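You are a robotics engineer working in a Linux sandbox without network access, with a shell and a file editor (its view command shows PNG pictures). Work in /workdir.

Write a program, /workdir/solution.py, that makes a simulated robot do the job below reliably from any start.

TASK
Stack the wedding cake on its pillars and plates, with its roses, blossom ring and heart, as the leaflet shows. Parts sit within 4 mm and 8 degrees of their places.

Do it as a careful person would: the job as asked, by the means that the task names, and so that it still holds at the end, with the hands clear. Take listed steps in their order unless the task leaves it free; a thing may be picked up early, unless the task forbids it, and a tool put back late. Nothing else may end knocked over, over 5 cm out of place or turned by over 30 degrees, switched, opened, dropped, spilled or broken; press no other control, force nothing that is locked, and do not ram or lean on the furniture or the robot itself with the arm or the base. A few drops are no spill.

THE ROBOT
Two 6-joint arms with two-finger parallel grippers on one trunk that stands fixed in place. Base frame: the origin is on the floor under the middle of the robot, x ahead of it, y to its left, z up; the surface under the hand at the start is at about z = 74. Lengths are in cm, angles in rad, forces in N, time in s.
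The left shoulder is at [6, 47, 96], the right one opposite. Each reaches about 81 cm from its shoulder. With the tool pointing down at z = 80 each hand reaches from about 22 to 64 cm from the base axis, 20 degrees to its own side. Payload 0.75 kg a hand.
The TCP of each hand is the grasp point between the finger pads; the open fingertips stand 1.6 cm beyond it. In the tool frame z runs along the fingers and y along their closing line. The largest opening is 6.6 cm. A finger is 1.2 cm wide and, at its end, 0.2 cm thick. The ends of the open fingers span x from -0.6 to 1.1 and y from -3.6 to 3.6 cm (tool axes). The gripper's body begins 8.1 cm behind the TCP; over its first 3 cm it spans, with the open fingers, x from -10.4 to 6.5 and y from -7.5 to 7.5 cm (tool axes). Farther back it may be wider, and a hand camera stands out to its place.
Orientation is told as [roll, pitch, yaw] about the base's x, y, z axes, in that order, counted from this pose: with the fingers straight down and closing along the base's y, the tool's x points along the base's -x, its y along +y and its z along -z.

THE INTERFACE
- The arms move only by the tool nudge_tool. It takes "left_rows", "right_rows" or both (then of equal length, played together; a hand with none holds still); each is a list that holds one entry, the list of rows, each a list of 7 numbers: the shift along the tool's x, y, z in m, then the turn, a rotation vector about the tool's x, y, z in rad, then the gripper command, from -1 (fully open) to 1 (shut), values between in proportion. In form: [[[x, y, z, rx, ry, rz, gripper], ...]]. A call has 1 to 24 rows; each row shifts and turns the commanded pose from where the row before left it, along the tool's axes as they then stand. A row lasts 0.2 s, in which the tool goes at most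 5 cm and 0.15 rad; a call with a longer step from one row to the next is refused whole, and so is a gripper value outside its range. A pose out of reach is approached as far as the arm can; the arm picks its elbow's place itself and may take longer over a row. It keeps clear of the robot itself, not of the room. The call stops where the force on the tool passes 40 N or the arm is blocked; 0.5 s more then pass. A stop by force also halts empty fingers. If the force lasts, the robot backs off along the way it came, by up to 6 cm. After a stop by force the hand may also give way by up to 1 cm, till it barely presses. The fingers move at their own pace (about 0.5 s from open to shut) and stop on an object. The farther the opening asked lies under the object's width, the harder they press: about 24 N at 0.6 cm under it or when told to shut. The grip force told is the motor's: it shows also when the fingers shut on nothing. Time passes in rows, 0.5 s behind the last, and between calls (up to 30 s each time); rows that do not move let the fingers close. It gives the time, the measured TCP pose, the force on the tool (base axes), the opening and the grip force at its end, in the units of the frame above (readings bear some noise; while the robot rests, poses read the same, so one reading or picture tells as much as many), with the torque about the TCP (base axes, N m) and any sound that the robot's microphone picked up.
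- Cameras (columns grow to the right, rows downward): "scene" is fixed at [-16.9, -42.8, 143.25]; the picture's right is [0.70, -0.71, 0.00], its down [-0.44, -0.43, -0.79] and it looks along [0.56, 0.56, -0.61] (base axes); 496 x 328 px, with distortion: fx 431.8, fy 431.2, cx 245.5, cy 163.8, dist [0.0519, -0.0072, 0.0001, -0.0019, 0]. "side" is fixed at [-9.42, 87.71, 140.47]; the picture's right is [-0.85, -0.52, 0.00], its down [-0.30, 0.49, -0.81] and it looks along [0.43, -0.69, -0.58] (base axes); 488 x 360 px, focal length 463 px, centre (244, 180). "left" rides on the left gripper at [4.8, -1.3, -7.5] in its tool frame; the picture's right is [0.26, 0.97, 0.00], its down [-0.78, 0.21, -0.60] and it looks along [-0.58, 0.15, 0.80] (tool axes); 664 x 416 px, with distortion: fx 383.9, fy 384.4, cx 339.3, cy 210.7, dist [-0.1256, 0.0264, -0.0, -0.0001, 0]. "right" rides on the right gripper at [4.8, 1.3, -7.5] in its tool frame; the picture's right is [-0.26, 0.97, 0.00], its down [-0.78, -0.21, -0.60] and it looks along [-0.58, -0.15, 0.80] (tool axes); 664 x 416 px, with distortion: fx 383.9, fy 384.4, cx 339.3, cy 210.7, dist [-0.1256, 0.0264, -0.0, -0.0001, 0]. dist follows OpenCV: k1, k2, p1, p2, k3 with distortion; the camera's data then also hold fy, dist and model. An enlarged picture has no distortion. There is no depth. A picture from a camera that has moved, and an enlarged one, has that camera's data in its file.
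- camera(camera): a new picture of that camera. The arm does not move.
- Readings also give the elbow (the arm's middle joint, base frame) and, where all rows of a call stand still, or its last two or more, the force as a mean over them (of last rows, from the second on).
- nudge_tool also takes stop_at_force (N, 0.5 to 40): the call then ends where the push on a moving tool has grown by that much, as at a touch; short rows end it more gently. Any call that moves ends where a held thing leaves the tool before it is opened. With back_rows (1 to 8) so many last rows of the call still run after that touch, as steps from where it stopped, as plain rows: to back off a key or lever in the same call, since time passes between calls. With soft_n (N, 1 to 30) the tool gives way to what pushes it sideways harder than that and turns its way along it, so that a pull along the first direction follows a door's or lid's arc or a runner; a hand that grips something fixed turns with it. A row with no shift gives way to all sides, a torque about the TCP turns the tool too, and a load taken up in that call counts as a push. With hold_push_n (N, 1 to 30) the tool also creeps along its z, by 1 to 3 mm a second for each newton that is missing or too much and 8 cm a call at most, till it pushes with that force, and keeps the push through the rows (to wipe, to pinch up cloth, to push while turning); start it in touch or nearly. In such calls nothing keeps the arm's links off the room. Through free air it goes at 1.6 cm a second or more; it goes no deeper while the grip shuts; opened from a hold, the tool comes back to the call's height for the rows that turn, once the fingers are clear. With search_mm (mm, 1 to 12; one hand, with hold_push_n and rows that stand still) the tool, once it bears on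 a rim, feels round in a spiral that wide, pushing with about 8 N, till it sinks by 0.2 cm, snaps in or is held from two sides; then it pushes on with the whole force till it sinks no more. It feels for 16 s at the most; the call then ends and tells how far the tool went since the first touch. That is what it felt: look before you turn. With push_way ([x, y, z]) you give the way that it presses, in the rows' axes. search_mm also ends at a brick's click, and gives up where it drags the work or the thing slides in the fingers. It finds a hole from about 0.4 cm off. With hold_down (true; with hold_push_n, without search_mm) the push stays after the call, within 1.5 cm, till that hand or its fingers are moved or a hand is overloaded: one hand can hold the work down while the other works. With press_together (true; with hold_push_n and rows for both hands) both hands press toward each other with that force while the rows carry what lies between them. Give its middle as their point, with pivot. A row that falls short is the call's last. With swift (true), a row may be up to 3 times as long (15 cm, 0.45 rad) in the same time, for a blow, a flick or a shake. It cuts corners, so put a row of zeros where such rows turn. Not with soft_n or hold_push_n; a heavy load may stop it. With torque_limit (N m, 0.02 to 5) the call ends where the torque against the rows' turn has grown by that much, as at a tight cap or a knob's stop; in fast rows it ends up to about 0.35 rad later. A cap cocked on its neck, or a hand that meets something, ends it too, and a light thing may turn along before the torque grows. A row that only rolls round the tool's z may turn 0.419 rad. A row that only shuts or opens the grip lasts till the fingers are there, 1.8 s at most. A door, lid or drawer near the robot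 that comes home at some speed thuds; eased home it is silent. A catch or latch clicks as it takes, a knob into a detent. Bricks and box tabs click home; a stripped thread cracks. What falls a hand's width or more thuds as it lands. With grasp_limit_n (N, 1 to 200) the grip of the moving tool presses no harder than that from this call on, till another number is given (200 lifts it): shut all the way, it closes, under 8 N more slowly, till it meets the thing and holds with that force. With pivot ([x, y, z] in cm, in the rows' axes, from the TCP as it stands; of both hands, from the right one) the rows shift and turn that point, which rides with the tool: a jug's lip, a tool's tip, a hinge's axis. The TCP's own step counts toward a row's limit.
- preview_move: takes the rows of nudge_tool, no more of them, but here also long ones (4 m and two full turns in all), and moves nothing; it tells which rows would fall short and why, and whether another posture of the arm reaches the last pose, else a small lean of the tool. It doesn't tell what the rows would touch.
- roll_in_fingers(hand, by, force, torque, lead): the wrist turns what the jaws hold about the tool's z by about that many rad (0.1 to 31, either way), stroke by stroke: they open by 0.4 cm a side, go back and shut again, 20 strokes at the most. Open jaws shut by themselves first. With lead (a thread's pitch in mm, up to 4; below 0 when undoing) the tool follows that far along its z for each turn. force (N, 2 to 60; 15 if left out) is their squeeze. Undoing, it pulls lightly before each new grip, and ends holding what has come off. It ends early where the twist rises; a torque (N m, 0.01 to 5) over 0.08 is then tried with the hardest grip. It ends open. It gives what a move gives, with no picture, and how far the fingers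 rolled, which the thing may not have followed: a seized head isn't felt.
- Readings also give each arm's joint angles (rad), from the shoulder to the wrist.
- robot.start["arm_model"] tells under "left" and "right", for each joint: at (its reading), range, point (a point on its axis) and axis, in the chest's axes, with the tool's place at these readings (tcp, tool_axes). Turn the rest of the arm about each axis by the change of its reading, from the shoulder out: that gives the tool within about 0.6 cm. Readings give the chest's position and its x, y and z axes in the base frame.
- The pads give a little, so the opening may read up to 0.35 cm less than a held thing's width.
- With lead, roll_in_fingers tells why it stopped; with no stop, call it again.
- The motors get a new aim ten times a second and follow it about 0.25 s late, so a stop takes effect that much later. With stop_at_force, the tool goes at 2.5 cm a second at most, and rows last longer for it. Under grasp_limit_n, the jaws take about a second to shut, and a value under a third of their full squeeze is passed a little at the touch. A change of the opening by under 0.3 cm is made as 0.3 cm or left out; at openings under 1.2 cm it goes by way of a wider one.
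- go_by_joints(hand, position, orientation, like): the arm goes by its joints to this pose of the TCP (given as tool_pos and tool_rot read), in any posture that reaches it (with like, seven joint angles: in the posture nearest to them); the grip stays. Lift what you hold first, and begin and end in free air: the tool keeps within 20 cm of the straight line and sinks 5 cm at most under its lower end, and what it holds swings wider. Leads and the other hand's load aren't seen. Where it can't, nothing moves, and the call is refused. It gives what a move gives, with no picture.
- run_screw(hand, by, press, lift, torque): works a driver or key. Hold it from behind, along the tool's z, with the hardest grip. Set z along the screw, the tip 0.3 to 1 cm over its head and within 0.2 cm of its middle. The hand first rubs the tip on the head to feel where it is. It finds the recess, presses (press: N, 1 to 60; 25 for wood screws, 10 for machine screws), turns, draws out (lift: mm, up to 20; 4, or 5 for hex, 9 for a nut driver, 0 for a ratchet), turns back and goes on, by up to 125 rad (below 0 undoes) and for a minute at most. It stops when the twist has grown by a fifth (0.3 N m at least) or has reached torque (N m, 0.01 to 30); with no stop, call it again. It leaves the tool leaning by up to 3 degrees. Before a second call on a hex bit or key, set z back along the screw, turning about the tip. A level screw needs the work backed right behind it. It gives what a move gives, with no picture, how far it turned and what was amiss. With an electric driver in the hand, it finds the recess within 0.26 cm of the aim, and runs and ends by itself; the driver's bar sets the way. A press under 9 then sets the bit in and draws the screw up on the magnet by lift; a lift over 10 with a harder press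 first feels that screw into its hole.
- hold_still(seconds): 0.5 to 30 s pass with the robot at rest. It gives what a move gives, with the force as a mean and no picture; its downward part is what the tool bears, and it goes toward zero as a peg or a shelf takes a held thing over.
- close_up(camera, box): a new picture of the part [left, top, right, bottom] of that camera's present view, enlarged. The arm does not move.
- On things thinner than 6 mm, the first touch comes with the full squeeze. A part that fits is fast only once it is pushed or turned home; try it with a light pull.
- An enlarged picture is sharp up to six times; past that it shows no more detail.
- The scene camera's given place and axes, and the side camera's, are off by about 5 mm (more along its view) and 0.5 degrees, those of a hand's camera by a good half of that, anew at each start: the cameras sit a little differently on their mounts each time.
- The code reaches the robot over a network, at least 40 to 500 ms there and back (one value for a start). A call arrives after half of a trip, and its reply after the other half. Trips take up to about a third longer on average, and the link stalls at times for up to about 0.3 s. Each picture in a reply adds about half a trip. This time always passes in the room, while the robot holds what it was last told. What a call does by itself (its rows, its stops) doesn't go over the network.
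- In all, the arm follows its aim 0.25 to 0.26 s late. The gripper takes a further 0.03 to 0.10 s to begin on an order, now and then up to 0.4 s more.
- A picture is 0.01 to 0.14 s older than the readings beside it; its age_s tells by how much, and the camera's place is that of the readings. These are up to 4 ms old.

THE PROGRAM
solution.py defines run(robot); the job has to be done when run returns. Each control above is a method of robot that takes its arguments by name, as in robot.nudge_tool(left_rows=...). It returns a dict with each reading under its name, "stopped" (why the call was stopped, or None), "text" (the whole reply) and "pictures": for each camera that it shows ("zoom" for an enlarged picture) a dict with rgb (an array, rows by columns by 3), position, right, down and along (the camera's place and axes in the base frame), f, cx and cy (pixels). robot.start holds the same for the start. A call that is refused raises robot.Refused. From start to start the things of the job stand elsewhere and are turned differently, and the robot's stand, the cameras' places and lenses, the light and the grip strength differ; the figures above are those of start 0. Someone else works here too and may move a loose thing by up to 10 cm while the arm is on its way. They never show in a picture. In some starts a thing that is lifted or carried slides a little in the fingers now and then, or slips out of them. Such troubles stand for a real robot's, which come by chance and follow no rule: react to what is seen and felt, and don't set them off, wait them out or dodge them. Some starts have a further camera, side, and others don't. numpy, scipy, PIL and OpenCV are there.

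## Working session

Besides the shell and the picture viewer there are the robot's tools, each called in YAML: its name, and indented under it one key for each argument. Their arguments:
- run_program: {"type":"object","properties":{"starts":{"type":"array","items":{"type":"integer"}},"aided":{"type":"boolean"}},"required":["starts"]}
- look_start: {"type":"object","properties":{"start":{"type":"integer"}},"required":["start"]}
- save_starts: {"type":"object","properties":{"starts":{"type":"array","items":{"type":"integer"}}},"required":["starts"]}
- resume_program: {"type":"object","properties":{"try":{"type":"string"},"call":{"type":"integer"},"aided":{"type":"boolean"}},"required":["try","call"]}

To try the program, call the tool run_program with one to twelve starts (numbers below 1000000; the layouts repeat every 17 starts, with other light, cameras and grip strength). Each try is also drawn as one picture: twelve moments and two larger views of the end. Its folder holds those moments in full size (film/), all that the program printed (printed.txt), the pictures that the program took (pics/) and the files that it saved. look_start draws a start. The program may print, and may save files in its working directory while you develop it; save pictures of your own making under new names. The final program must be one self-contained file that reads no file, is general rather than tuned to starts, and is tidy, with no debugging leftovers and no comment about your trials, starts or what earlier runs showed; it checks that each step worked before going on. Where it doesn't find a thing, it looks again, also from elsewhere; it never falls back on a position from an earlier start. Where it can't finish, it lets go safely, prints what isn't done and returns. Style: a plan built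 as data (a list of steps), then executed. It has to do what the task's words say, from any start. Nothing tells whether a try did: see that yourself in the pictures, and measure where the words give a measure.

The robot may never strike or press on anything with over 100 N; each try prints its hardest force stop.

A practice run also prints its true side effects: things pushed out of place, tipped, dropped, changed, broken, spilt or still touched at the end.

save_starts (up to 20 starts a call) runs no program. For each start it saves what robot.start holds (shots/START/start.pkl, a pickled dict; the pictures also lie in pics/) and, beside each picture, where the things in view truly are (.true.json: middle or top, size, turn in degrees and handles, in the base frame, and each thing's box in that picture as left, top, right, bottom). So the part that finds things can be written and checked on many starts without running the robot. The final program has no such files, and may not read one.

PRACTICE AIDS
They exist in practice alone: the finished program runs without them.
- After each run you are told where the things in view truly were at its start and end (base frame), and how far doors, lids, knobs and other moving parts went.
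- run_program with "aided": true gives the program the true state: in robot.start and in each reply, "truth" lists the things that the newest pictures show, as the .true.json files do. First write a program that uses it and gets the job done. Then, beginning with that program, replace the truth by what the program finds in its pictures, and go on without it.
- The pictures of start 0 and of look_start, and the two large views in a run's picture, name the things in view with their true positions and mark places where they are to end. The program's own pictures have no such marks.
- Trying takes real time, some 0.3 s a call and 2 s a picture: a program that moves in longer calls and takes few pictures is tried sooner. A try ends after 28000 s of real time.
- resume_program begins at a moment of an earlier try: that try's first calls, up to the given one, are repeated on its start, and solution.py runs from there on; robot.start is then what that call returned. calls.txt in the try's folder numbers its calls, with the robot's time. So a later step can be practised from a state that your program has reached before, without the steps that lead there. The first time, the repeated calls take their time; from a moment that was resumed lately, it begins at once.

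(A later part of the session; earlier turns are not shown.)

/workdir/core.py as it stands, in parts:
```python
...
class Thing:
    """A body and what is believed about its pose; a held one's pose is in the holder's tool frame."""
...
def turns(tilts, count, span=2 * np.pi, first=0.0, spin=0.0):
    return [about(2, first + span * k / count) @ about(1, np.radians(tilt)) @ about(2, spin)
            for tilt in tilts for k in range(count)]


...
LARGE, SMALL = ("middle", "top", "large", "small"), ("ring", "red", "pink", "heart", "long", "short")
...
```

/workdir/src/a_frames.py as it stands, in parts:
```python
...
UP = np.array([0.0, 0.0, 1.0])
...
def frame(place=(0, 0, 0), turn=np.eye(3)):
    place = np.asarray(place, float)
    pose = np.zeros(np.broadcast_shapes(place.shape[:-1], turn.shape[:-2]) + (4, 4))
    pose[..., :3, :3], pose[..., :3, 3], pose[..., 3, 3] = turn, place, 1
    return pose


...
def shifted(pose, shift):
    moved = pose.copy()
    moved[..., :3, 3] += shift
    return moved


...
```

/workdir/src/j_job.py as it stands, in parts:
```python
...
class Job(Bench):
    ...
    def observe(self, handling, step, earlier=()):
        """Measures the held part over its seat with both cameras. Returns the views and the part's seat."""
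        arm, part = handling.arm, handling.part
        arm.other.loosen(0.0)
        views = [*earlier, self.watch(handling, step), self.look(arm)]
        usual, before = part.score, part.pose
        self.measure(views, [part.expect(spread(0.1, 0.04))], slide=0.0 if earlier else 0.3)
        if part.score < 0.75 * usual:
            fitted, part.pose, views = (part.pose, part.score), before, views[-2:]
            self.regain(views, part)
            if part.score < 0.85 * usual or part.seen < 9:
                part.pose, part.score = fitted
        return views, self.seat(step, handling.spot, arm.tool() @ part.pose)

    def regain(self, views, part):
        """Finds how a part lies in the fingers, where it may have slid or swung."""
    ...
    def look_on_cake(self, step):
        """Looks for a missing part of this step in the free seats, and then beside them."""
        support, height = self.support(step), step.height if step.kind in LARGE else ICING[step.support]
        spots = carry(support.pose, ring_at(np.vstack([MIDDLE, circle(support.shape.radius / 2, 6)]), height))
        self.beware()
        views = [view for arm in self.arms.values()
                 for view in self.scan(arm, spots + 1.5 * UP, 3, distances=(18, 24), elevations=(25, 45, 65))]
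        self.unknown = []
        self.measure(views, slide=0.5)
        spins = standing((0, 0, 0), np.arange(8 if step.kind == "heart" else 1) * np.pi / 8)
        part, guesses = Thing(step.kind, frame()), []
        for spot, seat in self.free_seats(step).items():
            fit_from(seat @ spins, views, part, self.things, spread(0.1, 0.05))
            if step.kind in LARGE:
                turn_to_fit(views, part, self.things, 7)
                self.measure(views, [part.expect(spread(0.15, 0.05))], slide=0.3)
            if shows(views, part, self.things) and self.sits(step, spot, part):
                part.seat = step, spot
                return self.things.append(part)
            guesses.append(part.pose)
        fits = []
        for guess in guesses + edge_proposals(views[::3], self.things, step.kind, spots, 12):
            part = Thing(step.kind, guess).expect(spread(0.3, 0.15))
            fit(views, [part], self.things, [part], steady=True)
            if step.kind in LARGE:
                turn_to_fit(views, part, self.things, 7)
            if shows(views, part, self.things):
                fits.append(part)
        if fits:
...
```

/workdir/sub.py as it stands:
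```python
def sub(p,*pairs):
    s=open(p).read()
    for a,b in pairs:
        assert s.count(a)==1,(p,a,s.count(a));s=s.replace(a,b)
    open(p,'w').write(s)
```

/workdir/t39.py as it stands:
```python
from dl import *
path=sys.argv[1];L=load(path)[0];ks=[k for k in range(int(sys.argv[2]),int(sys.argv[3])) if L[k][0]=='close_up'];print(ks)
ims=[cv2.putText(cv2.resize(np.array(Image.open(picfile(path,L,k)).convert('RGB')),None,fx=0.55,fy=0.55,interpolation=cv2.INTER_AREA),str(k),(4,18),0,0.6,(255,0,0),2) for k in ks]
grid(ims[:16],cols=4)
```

```bash
cd /workdir; cat src/i_grasp.py; cat src/f_arm.py
```

```text
# ---------------------------------------------------------------- the plan, and the choice of arm and grasp

AROUND = 24
SYMMETRY = {"large": 4, "small": 4, "middle": 4, "top": 4, "heart": 2}


@dataclass(eq=False)
class Step:
    """Parts of one kind go to these spots of their support, at this height, and sink in by this depth."""
    name: str
    kind: str
    support: str
    spots: np.ndarray
    height: float
    depth: float
    any_turn: bool = False

    @property
    def order(self):
        """In how many turns about its axis a part may sit."""
        return AROUND if self.any_turn else SYMMETRY.get(self.kind, AROUND)


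MIDDLE = np.zeros((1, 2))
PLAN = [
    Step("the pink roses", "pink", "bottom", CUPS, CUP_RIM - STEM, STEM),
    Step("the lower red rose", "red", "bottom", MIDDLE, HEIGHT["bottom"] - STEM, STEM),
    Step("the long pillars", "long", "bottom", PEGS["bottom"], ICING["bottom"], 0.94),
    Step("the large plate", "large", "bottom", MIDDLE, ICING["bottom"] + HEIGHT["long"] - PLATE_FEET, PLATE_FEET),
    Step("the middle tier", "middle", "large", MIDDLE, PLATE_FACE, HEIGHT["large"] - PLATE_FACE),
    Step("the upper red rose", "red", "middle", MIDDLE, HEIGHT["middle"] - STEM, STEM),
    Step("the short pillars", "short", "middle", PEGS["middle"], ICING["middle"], 0.94),
    Step("the small plate", "small", "middle", MIDDLE, ICING["middle"] + HEIGHT["short"] - PLATE_FEET, PLATE_FEET),
    Step("the top tier", "top", "small", MIDDLE, PLATE_FACE, HEIGHT["small"] - PLATE_FACE),
    Step("the blossom ring", "ring", "top", MIDDLE, ICING["top"], HEIGHT["top"] - ICING["top"]),
    Step("the heart", "heart", "top", MIDDLE, HEIGHT["top"] - STEM, STEM),
]

HOLDS = {  # the pads' height on the part, its width there, the first and every how many directions serve, a cost
    "pink": [(2.3, 2.65, 0, 1, 0)], "red": [(2.6, 3.1, 0, 1, 0)],
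    "long": [(5.0, 1.8, 0, 1, 0), (3.8, 1.8, 0, 1, 0.3)], "short": [(3.4, 1.8, 0, 1, 0), (2.6, 1.8, 0, 1, 0.3)],
    "large": [(2.2, 1.42, 0, 6, 0)], "small": [(2.2, 1.42, 0, 6, 0)],
    "middle": [(HEIGHT["middle"] - 0.85, 1.58, 0, 1, 0)], "top": [(HEIGHT["top"] - 0.85, 1.58, 0, 1, 0)],
    "ring": [(0.72, 3.76, 0, 1, 0)], "heart": [(3.3, 0.58, 0, 12, 0), (4.0, 3.95, 6, 12, 0.6), (1.35, 1.34, 0, 1, 2)]}
TILTS = np.radians([0, 15, 30, 42, 54, 66, 78, 90, 120, 150])
STABLE_LEANS = {"pink": [56, 110], "red": [56, 110], "heart": [95], "long": [0, 90], "short": [0, 90]}
STAND_OFF, HOVER = 4.0, 1.5


@dataclass
class Handling:
    """Which arm takes a part, at which tool pose in the part's frame, and to which spot."""
    arm: Arm
    part: Thing
    grasp: np.ndarray
    width: float
    gap: float
    spot: int
    aim: np.ndarray  # the tool pose that is being worked toward


def grasps(kind):
    """Tool poses in a part's frame, their costs and whether the part's sides suit, by hold, tilt, roll and direction."""
    hold, tilt, roll, direction = np.meshgrid(range(len(HOLDS[kind])), TILTS, (0, np.pi), range(AROUND), indexing="ij")
    height, _, first, every, cost = np.moveaxis(np.array(HOLDS[kind])[hold], -1, 0)
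    turn = tool_turn(direction * 2 * np.pi / AROUND, tilt, roll)
    cost = np.where((tilt > 0) | (roll == 0), cost + 0.7 * (tilt - 0.55) ** 2 + 0.2 * roll, np.inf)
    return frame(height[..., None] * UP - turn @ PAD, turn), cost, direction % every == first


def working_costs(arm, room, tools, opening, rise, costs, care=1.0):
    """Adds what it costs an arm to come to these tool poses along its fingers and to rise from them."""
    stages = [tools, tools @ frame([0, 0, -STAND_OFF]), shifted(tools, rise * UP), tools @ frame([0, 0, -1.5])]
    costs = costs + np.mean([awkwardness(arm.calibration.joints(stage), care) for stage in stages], 0)
    for tool in arm.shunned:
        costs += np.exp(-(((tools - tool) * [1.3, 1.3, 1.3, 0.25]) ** 2).sum((-1, -2)))
    for stage in stages:
        free = np.isfinite(costs)
        if free.any():
            spare = room.clearance(arm.hand, stage[free], opening)
            costs[free] += np.where(spare > 0.04, 1.5 * ramp(spare, 0.7, 0) ** 2, np.inf)
    return costs


def hold_costs(arm, room, kind, pose, gap, rise, any_turn=False, care=1.0):
    """What each grasp costs at a part's pose, with the jaws this much wider than the part."""
    tools, costs, suits = grasps(kind)
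    costs = np.where(suits | any_turn, costs, np.inf)
    return np.array([working_costs(arm, room, pose @ tools[k], hold[1] + gap, rise, costs[k] / 2, care)
                     for k, hold in enumerate(HOLDS[kind])])


def seat_costs(arm, room, step, seat):
    """What each grasp costs at a seat, with the part turned in the best of the ways in which it may sit."""
    costs = hold_costs(arm, room, step.kind, seat, 0.9, step.depth + HOVER, step.any_turn)
    if step.kind == "heart":  # by its collar it can be moved, but not set in
        costs[-1] = np.inf
    costs = costs.reshape(*costs.shape[:-1], step.order, -1).min(-2)
    if step.kind == "top":  # its square hole is not seen before it is lifted
        costs[:] = costs.max(-1, keepdims=True)
    return np.tile(costs, step.order)


def grazing(kind, pose, care=1.0):
    """The pose by which a part's grasps are tried; the fingertips may touch down beside a lying heart, or at need."""
    return shifted(pose, 0.6 * ((kind == "heart" and lean_of(pose) > 1.2) + 1 - care) * UP)


def same_poses(part):
    """The poses in which a part's model fills the same room, with a round part's y level."""
    if part.kind in SYMMETRY:
        poses = [part.pose]
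    else:
        poses = [pointing(part.place, part.pose[:3, 2])]
    if part.kind in ("long", "short"):
        poses.append(pointing(carry(part.pose, HEIGHT[part.kind] * UP), -part.pose[:3, 2]))
    elif part.kind == "heart":
        poses.append(part.pose @ standing((0, 0, 0), np.pi))
    return [pose for pose in poses if pose[2, 2] > -0.6] or poses


def choose_handling(bench, step, parts, seats, care):
    """Pairs parts with seats (given by spot) so that all is easiest, and gives the pair to do first, or None.

    Without seats it gives the easiest way to pick up one of the parts.
    """
    options = {}
    for arm in bench.arms.values():
        room, clear = bench.room(arm, alone=True), bench.room(arm, without=parts, alone=True)
        places = {spot: seat_costs(arm, clear, step, seat) for spot, seat in seats.items()} or {None: 0.0}
        spare_reach = 0.03 * np.linalg.norm(bench.cake.place - SHOULDER[arm.hand]) * (len(parts) > len(seats) > 0)
        for index, part in enumerate(parts):
            for pose, gap in itertools.product(same_poses(part), (1.6, 0.9)):
                picks = hold_costs(arm, room, step.kind, grazing(step.kind, pose, care), gap, 3.0, care=care)
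                picks += 1.6 - gap - spare_reach
                for spot, place in places.items():
                    total = picks + place
                    best = np.unravel_index(total.argmin(), total.shape)
                    if total[best] < options.get((index, spot), [np.inf])[0]:
                        grasp, width = grasps(step.kind)[0][best], HOLDS[step.kind][best[0]][1]
                        handling = Handling(arm, part, grasp, width, gap, spot, pose @ grasp)
                        options[index, spot] = total[best], 2 * picks[best] - total[best], handling, pose
    spots = list(seats) or [None]
    table = [[options.get((index, spot), [50])[0] for spot in spots] for index in range(len(parts))]
    pairs = [(index, spots[column]) for index, column in zip(*linear_sum_assignment(table))]
    feasible = [options[pair] for pair in pairs if pair in options]
    if not feasible:
        return None
    *_, handling, pose = min(feasible, key=lambda option: option[1])
    handling.part.pose = pose
    return handling


def onward_test(bench, step, seats):
    """A function that tells for resting poses of a part whether a hand could take it from there to one of the seats."""
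    def test(poses):
        onward = np.zeros(len(poses), bool)
        for arm, room, holds, width in ways:
            tools = np.array([grazing(step.kind, pose) for pose in poses])[:, None] @ holds
            tried = (tools[..., 2, 2] < -0.5) & (abs(tools[..., 2, 1]) < 0.3) & ~onward[:, None]
            if tried.any():
                costs = working_costs(arm, room, tools[tried], width + 1.6, 3.0, np.zeros(tried.sum()))
                onward[tried.nonzero()[0][costs < 2.0]] = True
        return onward

    ways = []
    for arm in bench.arms.values():
        room, (tools, _, suits) = bench.room(arm, alone=True), grasps(step.kind)
        usable = suits & np.isfinite([seat_costs(arm, room, step, seat) for seat in seats]).any(0)
        ways += [(arm, room, tools[k][usable[k]], hold[1]) for k, hold in enumerate(HOLDS[step.kind])]
    return test


def parking(bench, arm, onward):
    """A tool pose that lays the held part on a free spot, if it can be, on one from which it can go on; or None."""
    def laid(spins):
        rests = np.array([turn for spin in spins for turn in turns(STABLE_LEANS.get(part.kind, [0]), 12, spin=spin)])
        feet = np.c_[(rests @ part.shape.centre)[:, :2], (part.shape.corners @ rests[:, 2].T).min(0)]
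        return frame(thinned(spots, 80)[:, None] - feet, rests).reshape(-1, 4, 4)

    def test(some):
        extra = working_costs(arm, room, tools[some], arm.opening + 1.0, 4.0, np.zeros(len(some)))
        free = np.isfinite(extra)
        if free.any():
            extra[free] += 3 * ~onward(settled[some][free])
        return extra

    part, room, floor = arm.held, bench.room(arm, alone=True), floor_under(bench.things)
    spots = bench.centre[:2] + np.mgrid[-22:14:2.0, -46:47:2.0].reshape(2, -1).T
    radius = np.linalg.norm(part.shape.corners[:, :2], axis=1).max() if part.kind in LARGE else part.shape.radius
    around = spots[:, None] + np.vstack([circle(share * (radius + 1), 12, share) for share in (0.2, 0.65, 1)])
    heights = floor(around[:, :24].reshape(-1, 2)).reshape(len(spots), -1)
    free = (np.ptp(heights, axis=1) < 0.1) & (heights[:, 0] < TRAY_TOP + 0.1)
    free &= spots[:, 0] > bench.edge + (radius if part.kind in LARGE else radius + 2.5)
    free &= room.gaps(np.dstack([around, np.tile(heights[:, :1] + 0.6, 36)])).min(1) > 0.55
    spots, order = np.c_[spots, heights[:, 0] + 0.2][free], 4 if part.kind in LARGE else 12
    poses = laid(np.pi / 2 + np.arange(order) * 2 * np.pi / order)
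    settled = laid([np.pi / 2] * order) if part.kind == "heart" else poses  # it falls flat
    tools = poses @ inverse(part.pose)
    costs = awkwardness(arm.calibration.joints(tools)) + 0.03 * abs(poses[:, 1, 3]) - poses[:, 2, 2] + tools[:, 2, 2]
    best = first_fit(costs + 0.6 * abs(poses[:, 2, 0]) * (part.kind == "heart"), test, most=1200)
    return None if best is None else tools[best]


# ---------------------------------------------------------------- an arm

class Trouble(Exception):
    """A step did not go as planned."""


class Balked(Trouble):
    """The robot cut a move short, as it does to keep clear of itself."""


class Lost(Trouble):
    """A part is not where it was believed to be; it was last known at this place."""

    def __init__(self, part, place):
        super().__init__(f"a part ({part.kind}) is not where it should be")
        self.part, self.place = part, place


def white_balance(rgb):
    colours = cv2.blur(rgb, (5, 5)).reshape(-1, 3).astype(float)
    colours = colours[colours.max(1) < 245]
    white = colours[colours.min(1) >= np.percentile(colours.min(1), 92)].mean(0)
    return white.mean() / white


class Arm:
    """Moves an arm by its joint readings, making up for the play that friction leaves in the joints."""

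    def __init__(self, robot, hand):
        self.robot, self.hand = robot, hand
        self.lens = robot.start["pictures"][hand]
        self.calibration = Calibration(hand, inverse(read_pose(robot.start, hand)) @ camera_pose(self.lens))
        self.other = self.balance = None
        self.grip, self.held, self.shunned = -1.0, None, []
        self.read(robot.start)
        self.command, self.bias, self.slack = self.q, np.zeros(6), Slack()

    def read(self, reply):
        self.q = joints_for(self.hand, read_pose(reply, self.hand))
        self.opening = reply[self.hand + "_gripper_width"]

    def tool(self):
        return self.posture().tool()

    def joints(self, tool):
        """The joint readings for a tool pose near the present one."""
        return self.calibration.joints(twisted(tool, -self.slack.twist))

    def posture(self):
        return Posture(self.calibration, self.q, self.opening, self.slack)

    def field_of_view(self):
        """Which directions the camera sees past the fingers, on a grid of slopes from -1 to 1."""
        u, v = np.meshgrid(*[np.linspace(-1, 1, 41)] * 2)
        mount = self.calibration.mount()
        points = carry(mount, 20 * np.c_[u.ravel(), v.ravel(), np.ones(u.size)])
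        free = (abs(u) < 0.88) & (abs(v) < 0.55)
        for finger in fingers_of(self.hand, self.opening):
            back = inverse(finger.pose)
            free &= ~finger.shape.hides(carry(back, mount[:3, 3]), carry(back, points), 0.3).reshape(u.shape)
        return free

    def play(self, q):
        """How far each joint's command leads it while it turns backward, and while it turns forward."""
        load = abs(self.calibration.loads(q).sum(1))
        return np.radians([[-0.1, -0.15 - 0.16 * load[1], -0.25, 0, -0.15, 0], [0.1, 0.55, 0.3, 0, 0.1, 0]])

    def rows_between(self, one, two):
        move = inverse(one) @ two
        turn = Rotation.from_matrix(move[:3, :3]).as_rotvec()
        count = int(max(np.linalg.norm(move[:3, 3]) / 4.8, np.linalg.norm(turn) / 0.145)) + 1
        return [[*(Rotation.from_rotvec(-turn * k / count).apply(move[:3, 3]) / count / 100), *(turn / count), self.grip]
                for k in range(count)]

    def send(self, rows, **options):
        rows = np.array(rows, float).tolist()
        for start in range(0, len(rows), 24):
            reply = self.robot.nudge_tool(**{self.hand + "_rows": [rows[start:start + 24]]}, **options)
            self.read(reply)
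            self.other.read(reply)
            short = next((text for name, text in reply.items() if "out of reach" in name), None)
            if reply["stopped"]:
                self.command = self.q
                self.read(self.robot.hold_still(seconds=1.0))
            elif short:
                self.command = self.q + self.bias
            if self.held and self.opening < 0.25:
                self.command = self.q if start + 24 < len(rows) else self.command
                part, self.held = self.held, None
                raise Lost(part, carry(self.tool(), PAD))
            if reply["stopped"]:
                raise Trouble(f"the {self.hand} arm was stopped ({reply['stopped']})")
            if short:
                raise Balked(f"the {self.hand} arm fell short ({short})")

    def follow(self, path, learn=0.0):
        """Passes through these joint readings, a row each, and learns this share of what it misses at the end."""
        if not np.isfinite(path).all():
            raise Trouble(f"the {self.hand} arm does not reach")
        rows, previous, pose = [], self.q, chain(self.hand, self.command)[0]
        lag = self.command - self.bias - self.q
        for q in path:
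            lag = lag + 0.85 * (abs(q - previous) > 0.0006) * (np.where(q < previous, *self.play(q)) - lag)
            previous, before, pose = q, pose, chain(self.hand, q + lag + self.bias)[0]
            rows += self.rows_between(before, pose)
        self.command = previous + lag + self.bias
        self.send(rows + [[0] * 6 + [self.grip]] * 2)
        self.bias = (self.bias + learn * (previous - self.q).clip(-0.02, 0.02)).clip(-0.05, 0.05)

    def loosen(self, distance):
        """Allows for the calibration's error changing over a short move."""
        self.slack = Slack(0.05 + 0.02 * distance, 0.002 + 0.0005 * distance, self.slack.twist)

    def glide(self, tool, step=0.7, learn=0.0):
        """Goes a short way along a line."""
        start, twist = self.tool(), twist_between(self.tool(), tool)
        distance = np.linalg.norm(twist[:3]) + 5 * np.linalg.norm(twist[3:])
        self.loosen(distance)
        shares = np.linspace(0, 1, int(distance / step) + 2)[1:]
        self.follow([self.joints(twisted(start, share * twist)) for share in shares], learn)

    def settle(self, tool, point, way, tolerance=0.06):
        """Comes to a pose along the way, and again till friction leaves this point of the tool near enough."""
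        if apart(self.tool(), tool) > 1.3:
            self.glide(shifted(tool, -0.8 * way), step=0.5)
        self.loosen(0.5)
        for attempt in range(6):
            path = [self.joints(shifted(tool, -back * way)) for back in (0.6, 0.85, 0.6, 0.35, 0.15, 0)]
            self.follow(path, learn=1.5 / (2 + attempt))
            miss = carry(self.tool(), point) - carry(tool, point)
            if np.linalg.norm(miss - 0.7 * (miss @ way) * way) < tolerance + 0.015 * attempt:
                break

    def set_opening(self, opening, force=200):
        self.grip = float(np.clip(1 - 2 * opening / WIDE_OPEN, -1, 1))
        self.send([[0] * 6 + [self.grip]] * 2, grasp_limit_n=force)

    def frame_around(self, centre, radius):
        """The box of the camera's picture that holds this ball."""
        height, width = self.lens["rgb"].shape[:2]
        local = carry(inverse(self.tool() @ self.calibration.mount()), centre)
        flat = local[:2] / max(local[2], 1.0)
        bend = 1 + self.lens["dist"][0] * (flat @ flat) + self.lens["dist"][1] * (flat @ flat) ** 2
        share = np.clip(2 * radius * self.lens["f"] / max(local[2], 1.0) / height, 0.2, 1)
        half = share * np.array([width, height]) / 2
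        middle = np.clip(flat * bend * self.lens["f"] + [self.lens["cx"], self.lens["cy"]], half, [width, height] - half)
        return np.round(np.r_[middle - half, middle + half]).astype(int).tolist()
```

```bash
cd /workdir; awk '$1>=690 && $1<=760' runs/027_start80/notes.txt | cut -c1-220; python t39.py runs/027_start80 705 750
```

```text
690    fit#125 1 rin 0.92/10 moved [ 0.55 -0.57 -0.23 -0.06  0.05  0.16] slack [-0.03  0.03  1.31  0.01  0.   -0.  ]
691      glide [-0.34  3.41 -1.97  0.16  0.53  0.14]
693      settle 3 [ 0.57 -0.33  0.66]
694      glide [-0.19  0.19 -1.02 -0.2   0.13  0.1 ]
695   shut 3.86
696      glide [ 2.01 -0.28  1.31  0.15 -0.35  0.06]
708    fit#126 3 bot 0.62/3 sma 0.40/3 top 0.69/26 rin 0.68/18 moved [-0.76  0.38  1.86 -0.73 -0.    0.09] slack [-3.35  4.17  2.19 -0.43 -0.62 -0.04]
708    fit#127 3 bot 0.61/3 sma 0.38/3 top 0.68/26 rin 0.70/24 moved [-0.23 -0.02  0.8   0.48  0.78  0.65] slack [-2.45  4.32  2.59 -0.39 -0.43 -0.09]
708   regain 0.70 slid [-0.86  0.08  1.87] [ 1.81 -1.01  1.66]
711      settle 3 [ 0.74  0.44 -0.68]
713    fit#128 3 bot 0.60/5 lar 0.47/3 sma 0.34/4 top 0.61/31 rin 0.78/16 moved [-0.03  0.42  0.22 -1.58  0.37 -0.43] slack [-2.75  4.59  2.54 -0.39 -0.51 -0.09]
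713    observe 0.78 [-0.49  0.41 23.75 -0.18  1.56 -0.  ]
714      glide [ 0.09  0.36 -0.61  0.29  0.08  0.24]
716    fit#129 2 bot 0.65/4 sma 0.41/4 top 0.34/13 rin 0.19/3 moved [-0.48  0.91 -1.96 -1.    2.53 -0.18] slack [-2.52  3.23  1.   -0.3  -0.58 -0.09]
716    fit#130 2 bot 0.63/4 sma 0.49/4 top 0.29/19 rin 0.24/4 moved [-2.22  1.89  2.86  1.31 -0.48  0.53] slack [-2.55  2.99 -0.26 -0.36 -0.62 -0.09]
716    fit#131 2 bot 0.63/4 sma 0.48/4 top 0.43/11 rin 0.66/7 moved [-0.56  0.28  0.42 -0.69 -0.96 -0.56] slack [-1.98  2.6   0.21 -0.28 -0.5  -0.08]
716   regain 0.66 slid [ 2.54 -0.25 -2.11] [ -1.36 -32.11  -1.05]
716    observe 0.19 [-0.83 -1.34 10.49 -2.83  2.59  0.  ]
717      glide [-0.48  1.33 -4.55  0.53  0.34  0.14]
719    fit#132 2 bot 0.63/4 sma 0.56/4 top 0.31/19 rin 0.31/3 moved [-0.99  0.79  0.49  1.03 -0.91  0.27] slack [-2.53  2.72 -1.26 -0.34 -0.66 -0.08]
719    observe 0.31 [-2.11 -1.26  2.97 -2.55  1.    0.  ]
721      glide [-1.04 -0.16  3.99 -0.66 -0.51  0.31]
723    fit#133 2 bot 0.63/4 sma 0.61/6 top 0.29/19 moved [ 0.73 -0.52  0.22 -0.11  0.12  0.07] slack [-2.64  2.14 -2.14 -0.28 -0.77 -0.09]
723 TROUBLE a part (ring) is not where it should be [ 33.13  19.84 100.52]  ['execute', 'advance', 'check']
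728 ON CAKE
747    fit#134 6 bot 0.39/64 lar 0.66/26 mid 0.38/23 sma 0.57/32 top 0.31/104 moved [ 0.18  0.2  -0.03  0.44  0.22  0.04] slack [-2.36  1.03 -3.15  0.01 -0.56 -0.07]
[706, 707, 711, 712, 714, 715, 717, 718, 721, 722, 729, 732, 735, 737, 740, 746]
```

View /workdir/view/a.png

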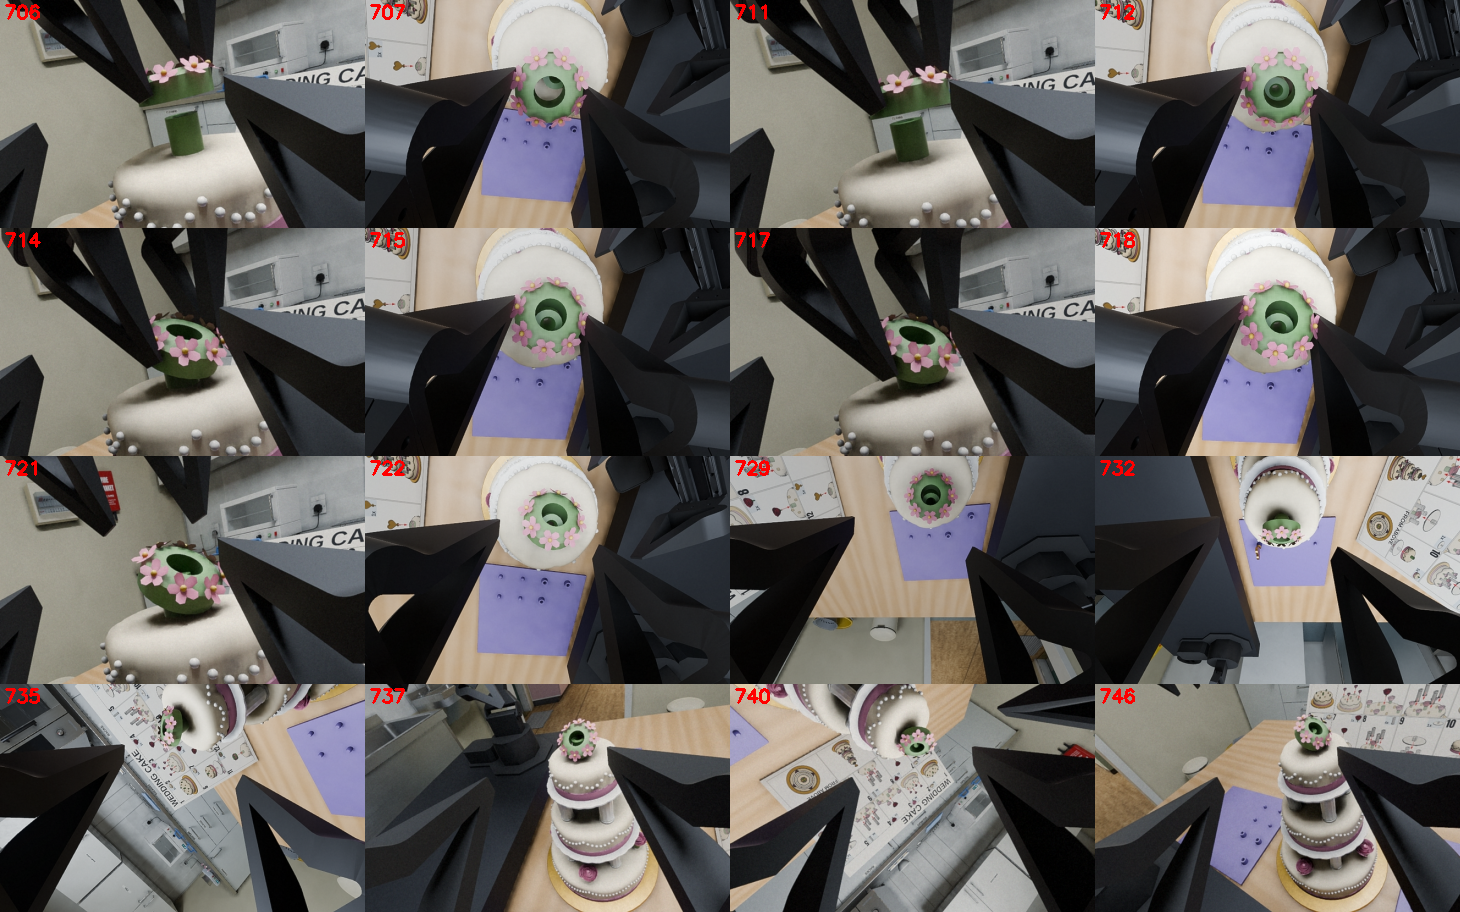

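```bash
cd /workdir; cat > /tmp/e.py <<'EOF'
from sub import sub
sub('src/j_job.py',
('''            fitted, part.pose, views = (part.pose, part.score), before, views[-2:]
            self.regain(views, part)
            if part.score < 0.85 * usual or part.seen < 9:
                part.pose, part.score = fitted
''','''            fitted, score, part.pose, views = part.pose, part.score, before, views[-2:]
            self.regain(views, part)
            much_better = part.score > max(0.58, 1.5 * score) and part.seen > 5
            if not (much_better or part.score > 0.85 * usual and part.seen > 9):
                part.pose, part.score = fitted, score
'''),
('''        """Looks for a missing part of this step in the free seats, and then beside them."""''',
 '''        """Looks for a missing part of this step in the free seats, then askew on them and beside them."""'''),
('''            guesses.append(part.pose)
''','''            guesses += [part.pose, *shifted(seat, 0.6 * step.depth * UP) @ frame(np.zeros(3), np.array(cocked))]
'''),
('''        part, guesses = Thing(step.kind, frame()), []
''','''        part, guesses, cocked = Thing(step.kind, frame()), [], turns([8] if step.kind in LARGE else [20, 38], 8)
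'''))
EOF
PYTHONPATH=$PYTHONPATH:. python /tmp/e.py; sed -n 1,219p src/a_frames.py
```

```text
"""Stacks the wedding cake as its leaflet shows.

Everything is found in the hand cameras' pictures by fitting solid models to their edges. A survey
calibrates both arms on the bottom tier and finds the parts. Each part is then grasped, held over
its place, measured there by both cameras, lowered in, released and checked. Lengths are in cm.
"""
import itertools
from contextlib import suppress
from dataclasses import dataclass, replace

import cv2
import numpy as np
from scipy import ndimage
from scipy.optimize import least_squares, linear_sum_assignment
from scipy.spatial.transform import Rotation

HANDS = ("left", "right")
OTHER = {"left": "right", "right": "left"}
UP = np.array([0.0, 0.0, 1.0])
TABLE = 74.0
TRAY_TOP = TABLE + 0.8
WIDE_OPEN = 6.6
PAD = np.array([0.3, 0.0, 1.2])


# ---------------------------------------------------------------- frames

def unit(v):
    return v / (np.linalg.norm(v, axis=-1, keepdims=True) + 1e-12)


def cross(a, b):
    return a[..., [1, 2, 0]] * b[..., [2, 0, 1]] - a[..., [2, 0, 1]] * b[..., [1, 2, 0]]


def about(axis, angle):
    """Rotation matrices about the x, y or z axis (0, 1, 2)."""
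    c, s = np.cos(angle), np.sin(angle)
    i, j = (axis + 1) % 3, (axis + 2) % 3
    turn = np.zeros(np.shape(angle) + (3, 3))
    turn[..., axis, axis] = 1
    turn[..., i, i] = turn[..., j, j] = c
    turn[..., j, i], turn[..., i, j] = s, -s
    return turn


def frame(place=(0, 0, 0), turn=np.eye(3)):
    place = np.asarray(place, float)
    pose = np.zeros(np.broadcast_shapes(place.shape[:-1], turn.shape[:-2]) + (4, 4))
    pose[..., :3, :3], pose[..., :3, 3], pose[..., 3, 3] = turn, place, 1
    return pose


def standing(place, yaw=0.0):
    return frame(place, about(2, yaw))


def pointing(place, axis):
    """A frame whose z runs along the axis and whose y is level."""
    axis = unit(np.asarray(axis, float))
    return frame(place, about(2, np.arctan2(axis[1], axis[0])) @ about(1, np.arccos(np.clip(axis[2], -1, 1))))


def inverse(pose):
    back = np.swapaxes(pose[..., :3, :3], -1, -2)
    return frame(-(back @ pose[..., :3, 3:])[..., 0], back)


def carry(pose, points):
    return np.asarray(points, float) @ np.swapaxes(pose[..., :3, :3], -1, -2) + (
        pose[..., None, :3, 3] if np.ndim(points) > 1 else pose[..., :3, 3])


def shifted(pose, shift):
    moved = pose.copy()
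    moved[..., :3, 3] += shift
    return moved


def twisted(pose, twist):
    """Shifts a pose by twist[:3] and turns it about its own origin by twist[3:]."""
    return frame(pose[:3, 3] + twist[:3], cv2.Rodrigues(np.array(twist[3:], float))[0] @ pose[:3, :3])


def twist_between(start, end):
    turn = Rotation.from_matrix(end[:3, :3] @ start[:3, :3].T).as_rotvec()
    return np.r_[end[:3, 3] - start[:3, 3], turn]


def apart(one, two):
    """How unlike two poses are, in cm, with a turn counted at the length of a hand."""
    return np.linalg.norm(twist_between(one, two) * [1, 1, 1, 12, 12, 12])


def yaw_of(pose):
    return np.arctan2(pose[1, 0] - pose[0, 1], pose[0, 0] + pose[1, 1])


def lean_of(pose):
    return np.arccos(np.clip(pose[2, 2], -1, 1))


def wrapped(angle, period=2 * np.pi):
    return (angle + period / 2) % period - period / 2


def circle(radius, count, phase=0.0):
    angles = phase + 2 * np.pi * np.arange(count) / count
    return radius * np.c_[np.cos(angles), np.sin(angles)]


# ---------------------------------------------------------------- kinematics

SHOULDER = {"left": np.array([6.0, 47.0, 96.0]), "right": np.array([6.0, -47.0, 96.0])}
SIDE = {"left": 1, "right": -1}
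UPPER_ARM, FOREARM, WRIST_TO_TCP = np.array([5.955, 0.0, 30.0]), 30.0, 19.97
JOINT_LOW = np.array([-3.054, -1.815, 0.035, -3.054, -1.833, -3.054])
JOINT_HIGH = np.array([3.054, 1.222, 3.107, 3.054, 2.199, 3.054])
FLANGE_TO_TOOL = np.array([[0, 0, 1.0], [0, 1, 0], [-1, 0, 0]])
FINGERS_DOWN = np.diag([-1.0, 1.0, -1.0])


def chain(hand, q):
    """The tool's pose, and each joint's axis and a point on it."""
    sign = -SIDE[hand]
    waist = about(2, sign * q[0])
    upper = waist @ about(1, q[1])
    fore = upper @ about(1, q[2] - np.pi / 2)
    rolled = fore @ about(0, sign * q[3])
    bent = rolled @ about(1, q[4])
    elbow = SHOULDER[hand] + upper @ UPPER_ARM
    wrist = elbow + fore[:, 0] * FOREARM
    tool = frame(wrist + bent[:, 0] * WRIST_TO_TCP, bent @ about(0, sign * q[5]) @ FLANGE_TO_TOOL)
    axes = np.array([sign * UP, waist[:, 1], waist[:, 1], sign * fore[:, 0], rolled[:, 1], sign * bent[:, 0]])
    return tool, axes, np.array([SHOULDER[hand], SHOULDER[hand], elbow, wrist, wrist, wrist])


def joints_for(hand, tool):
    """Elbow-up joint angles for tool poses; NaN where they are out of reach."""
    sign = -SIDE[hand]
    wrist = tool[..., :3, 3] - tool[..., :3, 2] * WRIST_TO_TCP - SHOULDER[hand]
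    waist, radius = np.arctan2(wrist[..., 1], wrist[..., 0]), np.hypot(wrist[..., 0], wrist[..., 1])
    upper, kink = np.linalg.norm(UPPER_ARM), np.arctan2(UPPER_ARM[0], UPPER_ARM[2])
    cosine = ((wrist ** 2).sum(-1) - upper ** 2 - FOREARM ** 2) / (2 * upper * FOREARM)
    bend = np.arccos(np.where(abs(cosine) <= 1, cosine, np.nan))
    shoulder = (np.arctan2(radius, wrist[..., 2]) - kink
                - np.arctan2(FOREARM * np.sin(bend), upper + FOREARM * np.cos(bend)))
    fore = about(2, waist) @ about(1, shoulder + bend + kink - np.pi / 2)
    rest = np.swapaxes(fore, -1, -2) @ tool[..., :3, :3] @ FLANGE_TO_TOOL.T
    return np.stack([sign * waist, shoulder, bend + kink,
                     sign * np.arctan2(rest[..., 1, 0], -rest[..., 2, 0]),
                     np.arccos(np.clip(rest[..., 0, 0], -1, 1)),
                     sign * np.arctan2(rest[..., 0, 1], rest[..., 0, 2])], -1)


def tool_turn(heading, tilt, roll=0.0):
    """Fingers tilted from straight down toward the heading; at roll 0 the camera is underneath."""
    return about(2, heading) @ about(1, -np.asarray(tilt)) @ FINGERS_DOWN @ about(2, roll)


def read_pose(reply, hand):
    return frame(reply[hand + "_tool_pos"],
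                 Rotation.from_euler("xyz", reply[hand + "_tool_rot"]).as_matrix() @ FINGERS_DOWN)


def camera_pose(picture):
    axes = np.array([picture["right"], picture["down"], picture["along"]], float).T
    return frame(picture["position"], Rotation.from_matrix(axes).as_matrix())


class Calibration:
    """Where an arm's tool and camera truly are: joint offsets, sag under gravity and the camera's seat."""

    SPREAD = np.r_[[0.02] * 3, [0.04] * 3, 0.0005, 0.001, 0.02, 0.02, [0.3] * 3, [0.008] * 3]

    def __init__(self, hand, mount):
        self.hand, self.given_mount = hand, mount
        self.values = np.zeros(16)
        self.info = np.diag(self.SPREAD ** -2.0)

    def loads(self, q):
        tool, axes, points = chain(self.hand, q)
        masses = ((0.8, (points[1] + points[2]) / 2, 2), (0.9, (points[2] + points[3]) / 2, 3),
                  (1.0, points[3] + 8 * tool[:3, 2] - tool[:3, 0], 6))
        torque = np.zeros(6)
        for mass, centre, carriers in masses:
            torque[:carriers] += (cross(centre - points, -0.0981 * mass * UP) * axes).sum(1)[:carriers]
        return np.diag(torque)[:, 1:5]

    def offsets(self, q):
        return self.values[:6] + self.loads(q) @ self.values[6:10]

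    def tool(self, q):
        return chain(self.hand, q + self.offsets(q))[0]

    def joints(self, tool):
        """The joint readings at which the tool truly has this pose; for many poses, without the sag."""
        q = joints_for(self.hand, tool) - self.values[:6]
        return q - self.loads(q) @ self.values[6:10] if q.ndim == 1 else q

    def mount(self):
        return twisted(self.given_mount, self.values[10:])

    def sensitivity(self, q):
        """How the values move the tool, and the camera besides, as twists about the TCP."""
        tool, axes, points = chain(self.hand, q + self.offsets(q))
        by_joint = np.vstack([cross(axes, tool[:3, 3] - points).T, axes.T])
        turn = tool[:3, :3]
        seat = np.zeros((6, 16))
        seat[:3, 10:13] = seat[3:, 13:] = turn
        seat[:3, 13:] = cross(turn @ self.mount()[:3, 3], turn.T).T
        return np.hstack([by_joint, by_joint @ self.loads(q), np.zeros((6, 6))]), seat

    def error(self):
        return self.values

    def update(self, step):
        self.values = self.values + step
```

```bash
cd /workdir; cat src/e_room.py; grep -n "TROUBLE" runs/027_start63/notes.txt runs/027_start80/notes.txt | cut -c1-330 | head -5
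```

```text
# ---------------------------------------------------------------- clearance, routes and viewpoints

def skin(solid, step):
    """Points all over a solid that is lofted between two four-cornered rings."""
    def shares(one, two):
        return np.linspace(0, 1, int(np.ceil(np.linalg.norm(two - one, axis=-1).max() / step)) + 1)

    low, high = solid.rings
    points = []
    for share in shares(low, high):
        a, b, c, d = low + share * (high - low)
        u, v = shares(a, b)[:, None, None], shares(a, d)[:, None]
        sheet = (1 - v) * (a + u * (b - a)) + v * (d + u * (c - d))
        points += [sheet.reshape(-1, 3)] if share in (0, 1) else [sheet[0], sheet[-1], sheet[1:-1, 0], sheet[1:-1, -1]]
    return np.vstack(points)


def gripper_skin():
    """Rows of: a point of the shut gripper, how it moves with the opening, and the room that it wants."""
    blade, knuckle, heel = SHAPES["finger+"].solids
    finger_points = np.vstack([skin(blade, 0.7), knuckle.rings[:, ::2].reshape(-1, 3), skin(heel, 1.7)])
    body = np.vstack([skin(solid, 2.3) for solid in SHAPES["hand"].solids])
    points = np.vstack([finger_points, finger_points * [1, -1, 1], body])
    travel = np.r_[np.full(len(finger_points), 0.5), np.full(len(finger_points), -0.5), np.zeros(len(body))]
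    return np.c_[points, travel, 0.5 * ramp(points[:, 2], 0, -9)]


GRIPPER_SKIN = gripper_skin()
FAR = 2.5
MARGINS = (1.7, 1.0, 0.5), (4.5, 3.5, 2.5), (7.0, 5.5)  # for a route, and for wider ones where the robot balks at it
REST = np.array([-0.15, -0.2, 1.75, 0.0, 1.35, 0.0])
ALOFT = np.array([-0.1, 1.15, 0.0, 1.45])
DETOURS = np.array([  # up, toward the shoulder, back along the fingers
    (3, 0, 0), (7, 0, 0), (6, 5, 0), (13, 0, 0), (12, 8, 0), (20, 4, 0), (20, 14, 0), (3, 12, 0), (28, 10, 0),
    (1, 0, 5), (4, 0, 10)])


def arm_points(hand, tools):
    """The elbow and the wrist for these tool poses."""
    q = np.nan_to_num(joints_for(hand, tools))
    elbow = SHOULDER[hand] + about(2, -SIDE[hand] * q[..., 0]) @ about(1, q[..., 1]) @ UPPER_ARM
    return elbow, tools[..., :3, 3] - WRIST_TO_TCP * tools[..., :3, 2]


def gripper_bodies(tool, opening):
    return [(SHAPES["hand"], tool), *((finger.shape, tool @ finger.pose) for finger in fingers_of(None, opening))]


def arm_bodies(hand, tool, opening):
    elbow, wrist = arm_points(hand, tool)
    return [*gripper_bodies(tool, opening), (SHAPES["link"], pointing(elbow, wrist - elbow)),
            (SHAPES["link"], pointing(SHOULDER[hand], elbow - SHOULDER[hand]))]


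class Room:
    """The table, the robot's stand and some bodies, each given as a shape and its pose."""

    def __init__(self, bodies):
        self.bodies = []
        for shape, pose in [(SHAPES["stand"], frame()), *bodies]:
            corners = carry(pose, shape.corners)
            self.bodies.append((shape, inverse(pose), corners.min(0), corners.max(0)))

    def gaps(self, points, far=FAR):
        x, y, z = columns = np.ascontiguousarray(points.reshape(-1, 3).T, np.float32)
        gaps = np.minimum(z - TABLE, far)
        least, most = columns.min(1) - far, columns.max(1) + far
        for shape, back, low, high in self.bodies:
            if (low < most).all() and (high > least).all():
                low, high = np.float32(low - far), np.float32(high + far)
                near = np.flatnonzero((z < high[2]) & (z > low[2]) & (x > low[0]) & (x < high[0])
                                      & (y > low[1]) & (y < high[1]))
                if len(near):
                    gaps[near] = np.minimum(gaps[near], shape.distance(carry(back, columns[:, near].T), far))
        return gaps.reshape(points.shape[:-1])

    def clearance(self, hand, tools, opening, load=None, far=FAR):
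        """The room to spare around an arm, and what it holds, at each of these tool poses."""
        points = GRIPPER_SKIN[:, :3] + np.outer(GRIPPER_SKIN[:, 3], [0, opening, 0])
        spare = (self.gaps(carry(tools, points), far + 0.5) - GRIPPER_SKIN[:, 4]).min(-1)
        elbow, wrist = arm_points(hand, tools)
        forearm = wrist[..., None, :] + np.linspace(0, 1, 7)[:, None] * (elbow - wrist)[..., None, :]
        spare = np.minimum(spare, self.gaps(forearm, far + 4).min(-1) - 4)
        if load is not None:
            spare = np.minimum(spare, self.gaps(carry(tools @ load.pose, load.shape.skin), far).min(-1))
        return spare

    def in_sight(self, eyes, points):
        """Whether each point can be seen from each eye."""
        towards = eyes[:, None] - points
        reach = np.minimum(0.35 * np.arange(1, 17) ** 1.45, np.linalg.norm(towards, axis=-1, keepdims=True) - 3)
        return self.gaps(points[:, None] + unit(towards)[..., None, :] * reach[..., None], 0.1).min(-1) > 0


def awkwardness(q, care=1.0):
    """Zero for an easy posture, growing toward the joints' limits and the arm's singular postures.

    In a stretched arm the joints' friction reads as a force that can stop a move.
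    """
    spare = np.minimum(q - JOINT_LOW, JOINT_HIGH - q).min(-1)
    spare = np.minimum.reduce([spare - 0.08 * care, q[..., 2] - 0.5 * care, q[..., 4] - 0.22 * care])
    return np.where(spare > 0, ramp(spare, 0.35, 0) ** 2 + 1.5 * ramp(q[..., 2], 0.9, 0.55) ** 2, np.inf)


def first_fit(costs, test, batch=24, most=720):
    """The index with the least cost after adding test(indices), which is slow and never below zero."""
    order = np.argsort(costs)[:min(most, np.isfinite(costs).sum())]
    best, least = None, np.inf
    for start in range(0, len(order), batch):
        some = order[start:start + batch]
        if costs[some[0]] >= least:
            break
        total = costs[some] + test(some)
        if total.min() < least:
            best, least = some[total.argmin()], total.min()
    return best


def gazes(arm, target, distances, elevations, rolls=(0.0, 0.7, -0.7, np.pi), aims=(0.3, 0.6), headings=24):
    """Tool poses from which the hand's camera looks at the target."""
    heading, distance, elevation, roll, aim = (grid.ravel() for grid in np.meshgrid(
        np.arange(headings) * 2 * np.pi / headings, distances, np.radians(elevations), rolls, aims))
    sight = tool_turn(heading, np.pi / 2 - elevation, roll)
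    turn = sight @ about(1, aim)
    tools = frame(target - sight[:, :, 2] * distance[:, None] - turn @ arm.calibration.mount()[:3, 3], turn)
    return tools[np.isfinite(awkwardness(arm.calibration.joints(tools)))]


def sight_lines(arm, tools, points):
    """For each tool pose and point, the direction toward it over the distance; zero where the camera misses it."""
    cameras = tools @ arm.calibration.mount()
    local = carry(inverse(cameras), points)
    u, v = (local[..., k] / local[..., 2].clip(1e-3) for k in (0, 1))
    column, row = (np.round((flat + 1) * 20).astype(int).clip(0, 40) for flat in (u, v))
    towards = points - cameras[:, None, :3, 3]
    return towards / (towards ** 2).sum(-1, keepdims=True) * arm.field_of_view()[row, column][..., None]


def insight(lines):
    """What sight lines tell about where their points are, as information matrices."""
    return (lines ** 2).sum(-1)[..., None, None] * np.eye(3) - lines[..., :, None] * lines[..., None, :]


def best_gaze(arm, room, screens, tools, points, known):
    """The tool pose with a clear way in the room that, past the screens, tells most about the points; and that."""
    def gain(lines):
        squares = (np.swapaxes(lines, 0, 1) @ axes) ** 2
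        grown = sizes[:, None] + squares.sum(-1, keepdims=True)
        return np.log((grown / sizes[:, None]).prod(-1) * (1 - (squares / grown).sum(-1))).mean(0)

    def test(some):
        open_lines = lines[some] * screens.in_sight(carry(tools[some], eye[None])[:, 0], points)[..., None]
        spare = room.clearance(arm.hand, tools[some], arm.opening)
        return np.where(spare > 1.8, gains[some] - gain(open_lines), np.inf)

    eye, q = arm.calibration.mount()[:3, 3], arm.calibration.joints(tools)
    (sizes, axes), lines = np.linalg.eigh(known), sight_lines(arm, tools, points)
    gains = gain(lines)
    costs = 0.01 * (abs(q - arm.q) * [3, 3, 2, 1, 1, 1]).max(1) + 0.1 * awkwardness(q) - gains
    for _ in range(8):
        best = first_fit(costs, test)
        if best is None:
            break
        if find_route(arm, room, REST, q[best], margins=[1.7]) is not None:
            shown = screens.in_sight(carry(tools[best], eye)[None], points)[0]
            return tools[best], insight(lines[best] * shown[:, None])
        costs[np.linalg.norm(tools - tools[best], axis=(1, 2)) < 6] = np.inf
    return None, 0.0


def leg(arm, start, end, straight):
    """Closely spaced joint readings from one posture to another, by the joints or along a line."""
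    one, two = arm.calibration.tool(start), arm.calibration.tool(end)
    twist = twist_between(one, two)
    count = int(max(np.linalg.norm(twist[:3]) / 1.5, abs(end - start).max() / 0.06)) + 1
    shares = np.arange(1, count + 1)[:, None] / count
    if not straight:
        return start + shares * (end - start)
    path = np.array([arm.calibration.joints(twisted(one, share * twist)) for share in shares[:-1]] + [end])
    smooth = abs(np.diff(np.vstack([start, path]), axis=0)).max() < 0.25
    return path if smooth and np.isfinite(awkwardness(path[:-1])).all() else None


def paced(path, speed):
    """Every so many readings of a path, starting and ending gently."""
    count = int(np.ceil(len(path) / speed)) + 2
    steps = np.minimum(np.arange(1, count + 1), np.arange(count, 0, -1)).clip(None, 2.5)
    marks = np.cumsum(steps) / steps.sum() * len(path) - 1
    return np.array([np.interp(marks, np.arange(len(path)), angles) for angles in path.T]).T


def find_route(arm, room, start, goal, margins=MARGINS[0]):
    """A clear way between two postures, as a list of joint readings, or None. What is held stays level if it can."""
    def raised(tool):
        ways = np.array([UP, unit((SHOULDER[arm.hand] - tool[:3, 3]) * [1, 1, 0]), -tool[:3, 2]])
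        vias = [arm.calibration.joints(shifted(tool, shift)) for shift in DETOURS @ ways]
        return [[]] + [[via] for via in vias if np.isfinite(awkwardness(via))]

    def passage(one, two, straight):
        """A leg and the least room along it; near the ends, less is wanted."""
        key = (one.tobytes(), two.tobytes(), straight)
        if key not in tried:
            path, least = leg(arm, one, two, straight), -np.inf
            if path is not None:
                tools = np.array([arm.calibration.tool(q) for q in path])
                away = np.linalg.norm(tools[:, None, :3, 3] - ends[:, :3, 3], axis=-1)
                spare = room.clearance(arm.hand, tools, arm.opening, arm.held, far)
                least = spare[spare < (at_ends - 0.15 + 0.25 * (away - 1).clip(0)).min(1)].min(initial=np.inf)
            tried[key] = path, least
        return tried[key]

    ends, far = np.array([arm.calibration.tool(start), arm.calibration.tool(goal)]), max(FAR, margins[0] + 0.1)
    at_ends, tried = room.clearance(arm.hand, ends, arm.opening, arm.held, far), {}
    overhead = [np.r_[q[0], ALOFT, q[5]] for q in (start, goal)]
    ways = [[start, *first, *between, *last, goal] for first in raised(ends[0]) for last in raised(ends[1])
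            for between in ([], [REST], overhead)]
    ways.sort(key=lambda way: (abs(np.diff(way, axis=0)) * [3, 3, 2, 1, 1, 1]).max(1).sum() + 0.05 * len(way))
    for margin, straight, way in itertools.product(margins, (True, False) if arm.held else (False,), ways):
        if all(passage(one, two, straight)[1] >= margin for one, two in zip(way, way[1:])):
            return np.vstack([passage(one, two, straight)[0] for one, two in zip(way, way[1:])])
    return None
runs/027_start63/notes.txt:337:585 TROUBLE the left arm fell short (row 2 (row 2: the arm would meet the robot's body; short by 0.4 cm and 0.0 rad)) ['execute', 'advance', 'pick', 'glide', 'follow', 'send']
runs/027_start80/notes.txt:332:567 TROUBLE the left arm fell short (row 2 (row 2: the arm would meet the robot's body; short by 0.4 cm and 0.0 rad)) ['execute', 'advance', 'pick', 'glide', 'follow', 'send']
runs/027_start80/notes.txt:406:723 TROUBLE a part (ring) is not where it should be [ 33.13  19.84 100.52]  ['execute', 'advance', 'check']
runs/027_start80/notes.txt:419:951 TROUBLE a part for the blossom ring was not found ['execute', 'advance', 'choose']
runs/027_start80/notes.txt:429:1111 TROUBLE a part for the blossom ring was not found ['execute', 'advance', 'choose']
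```

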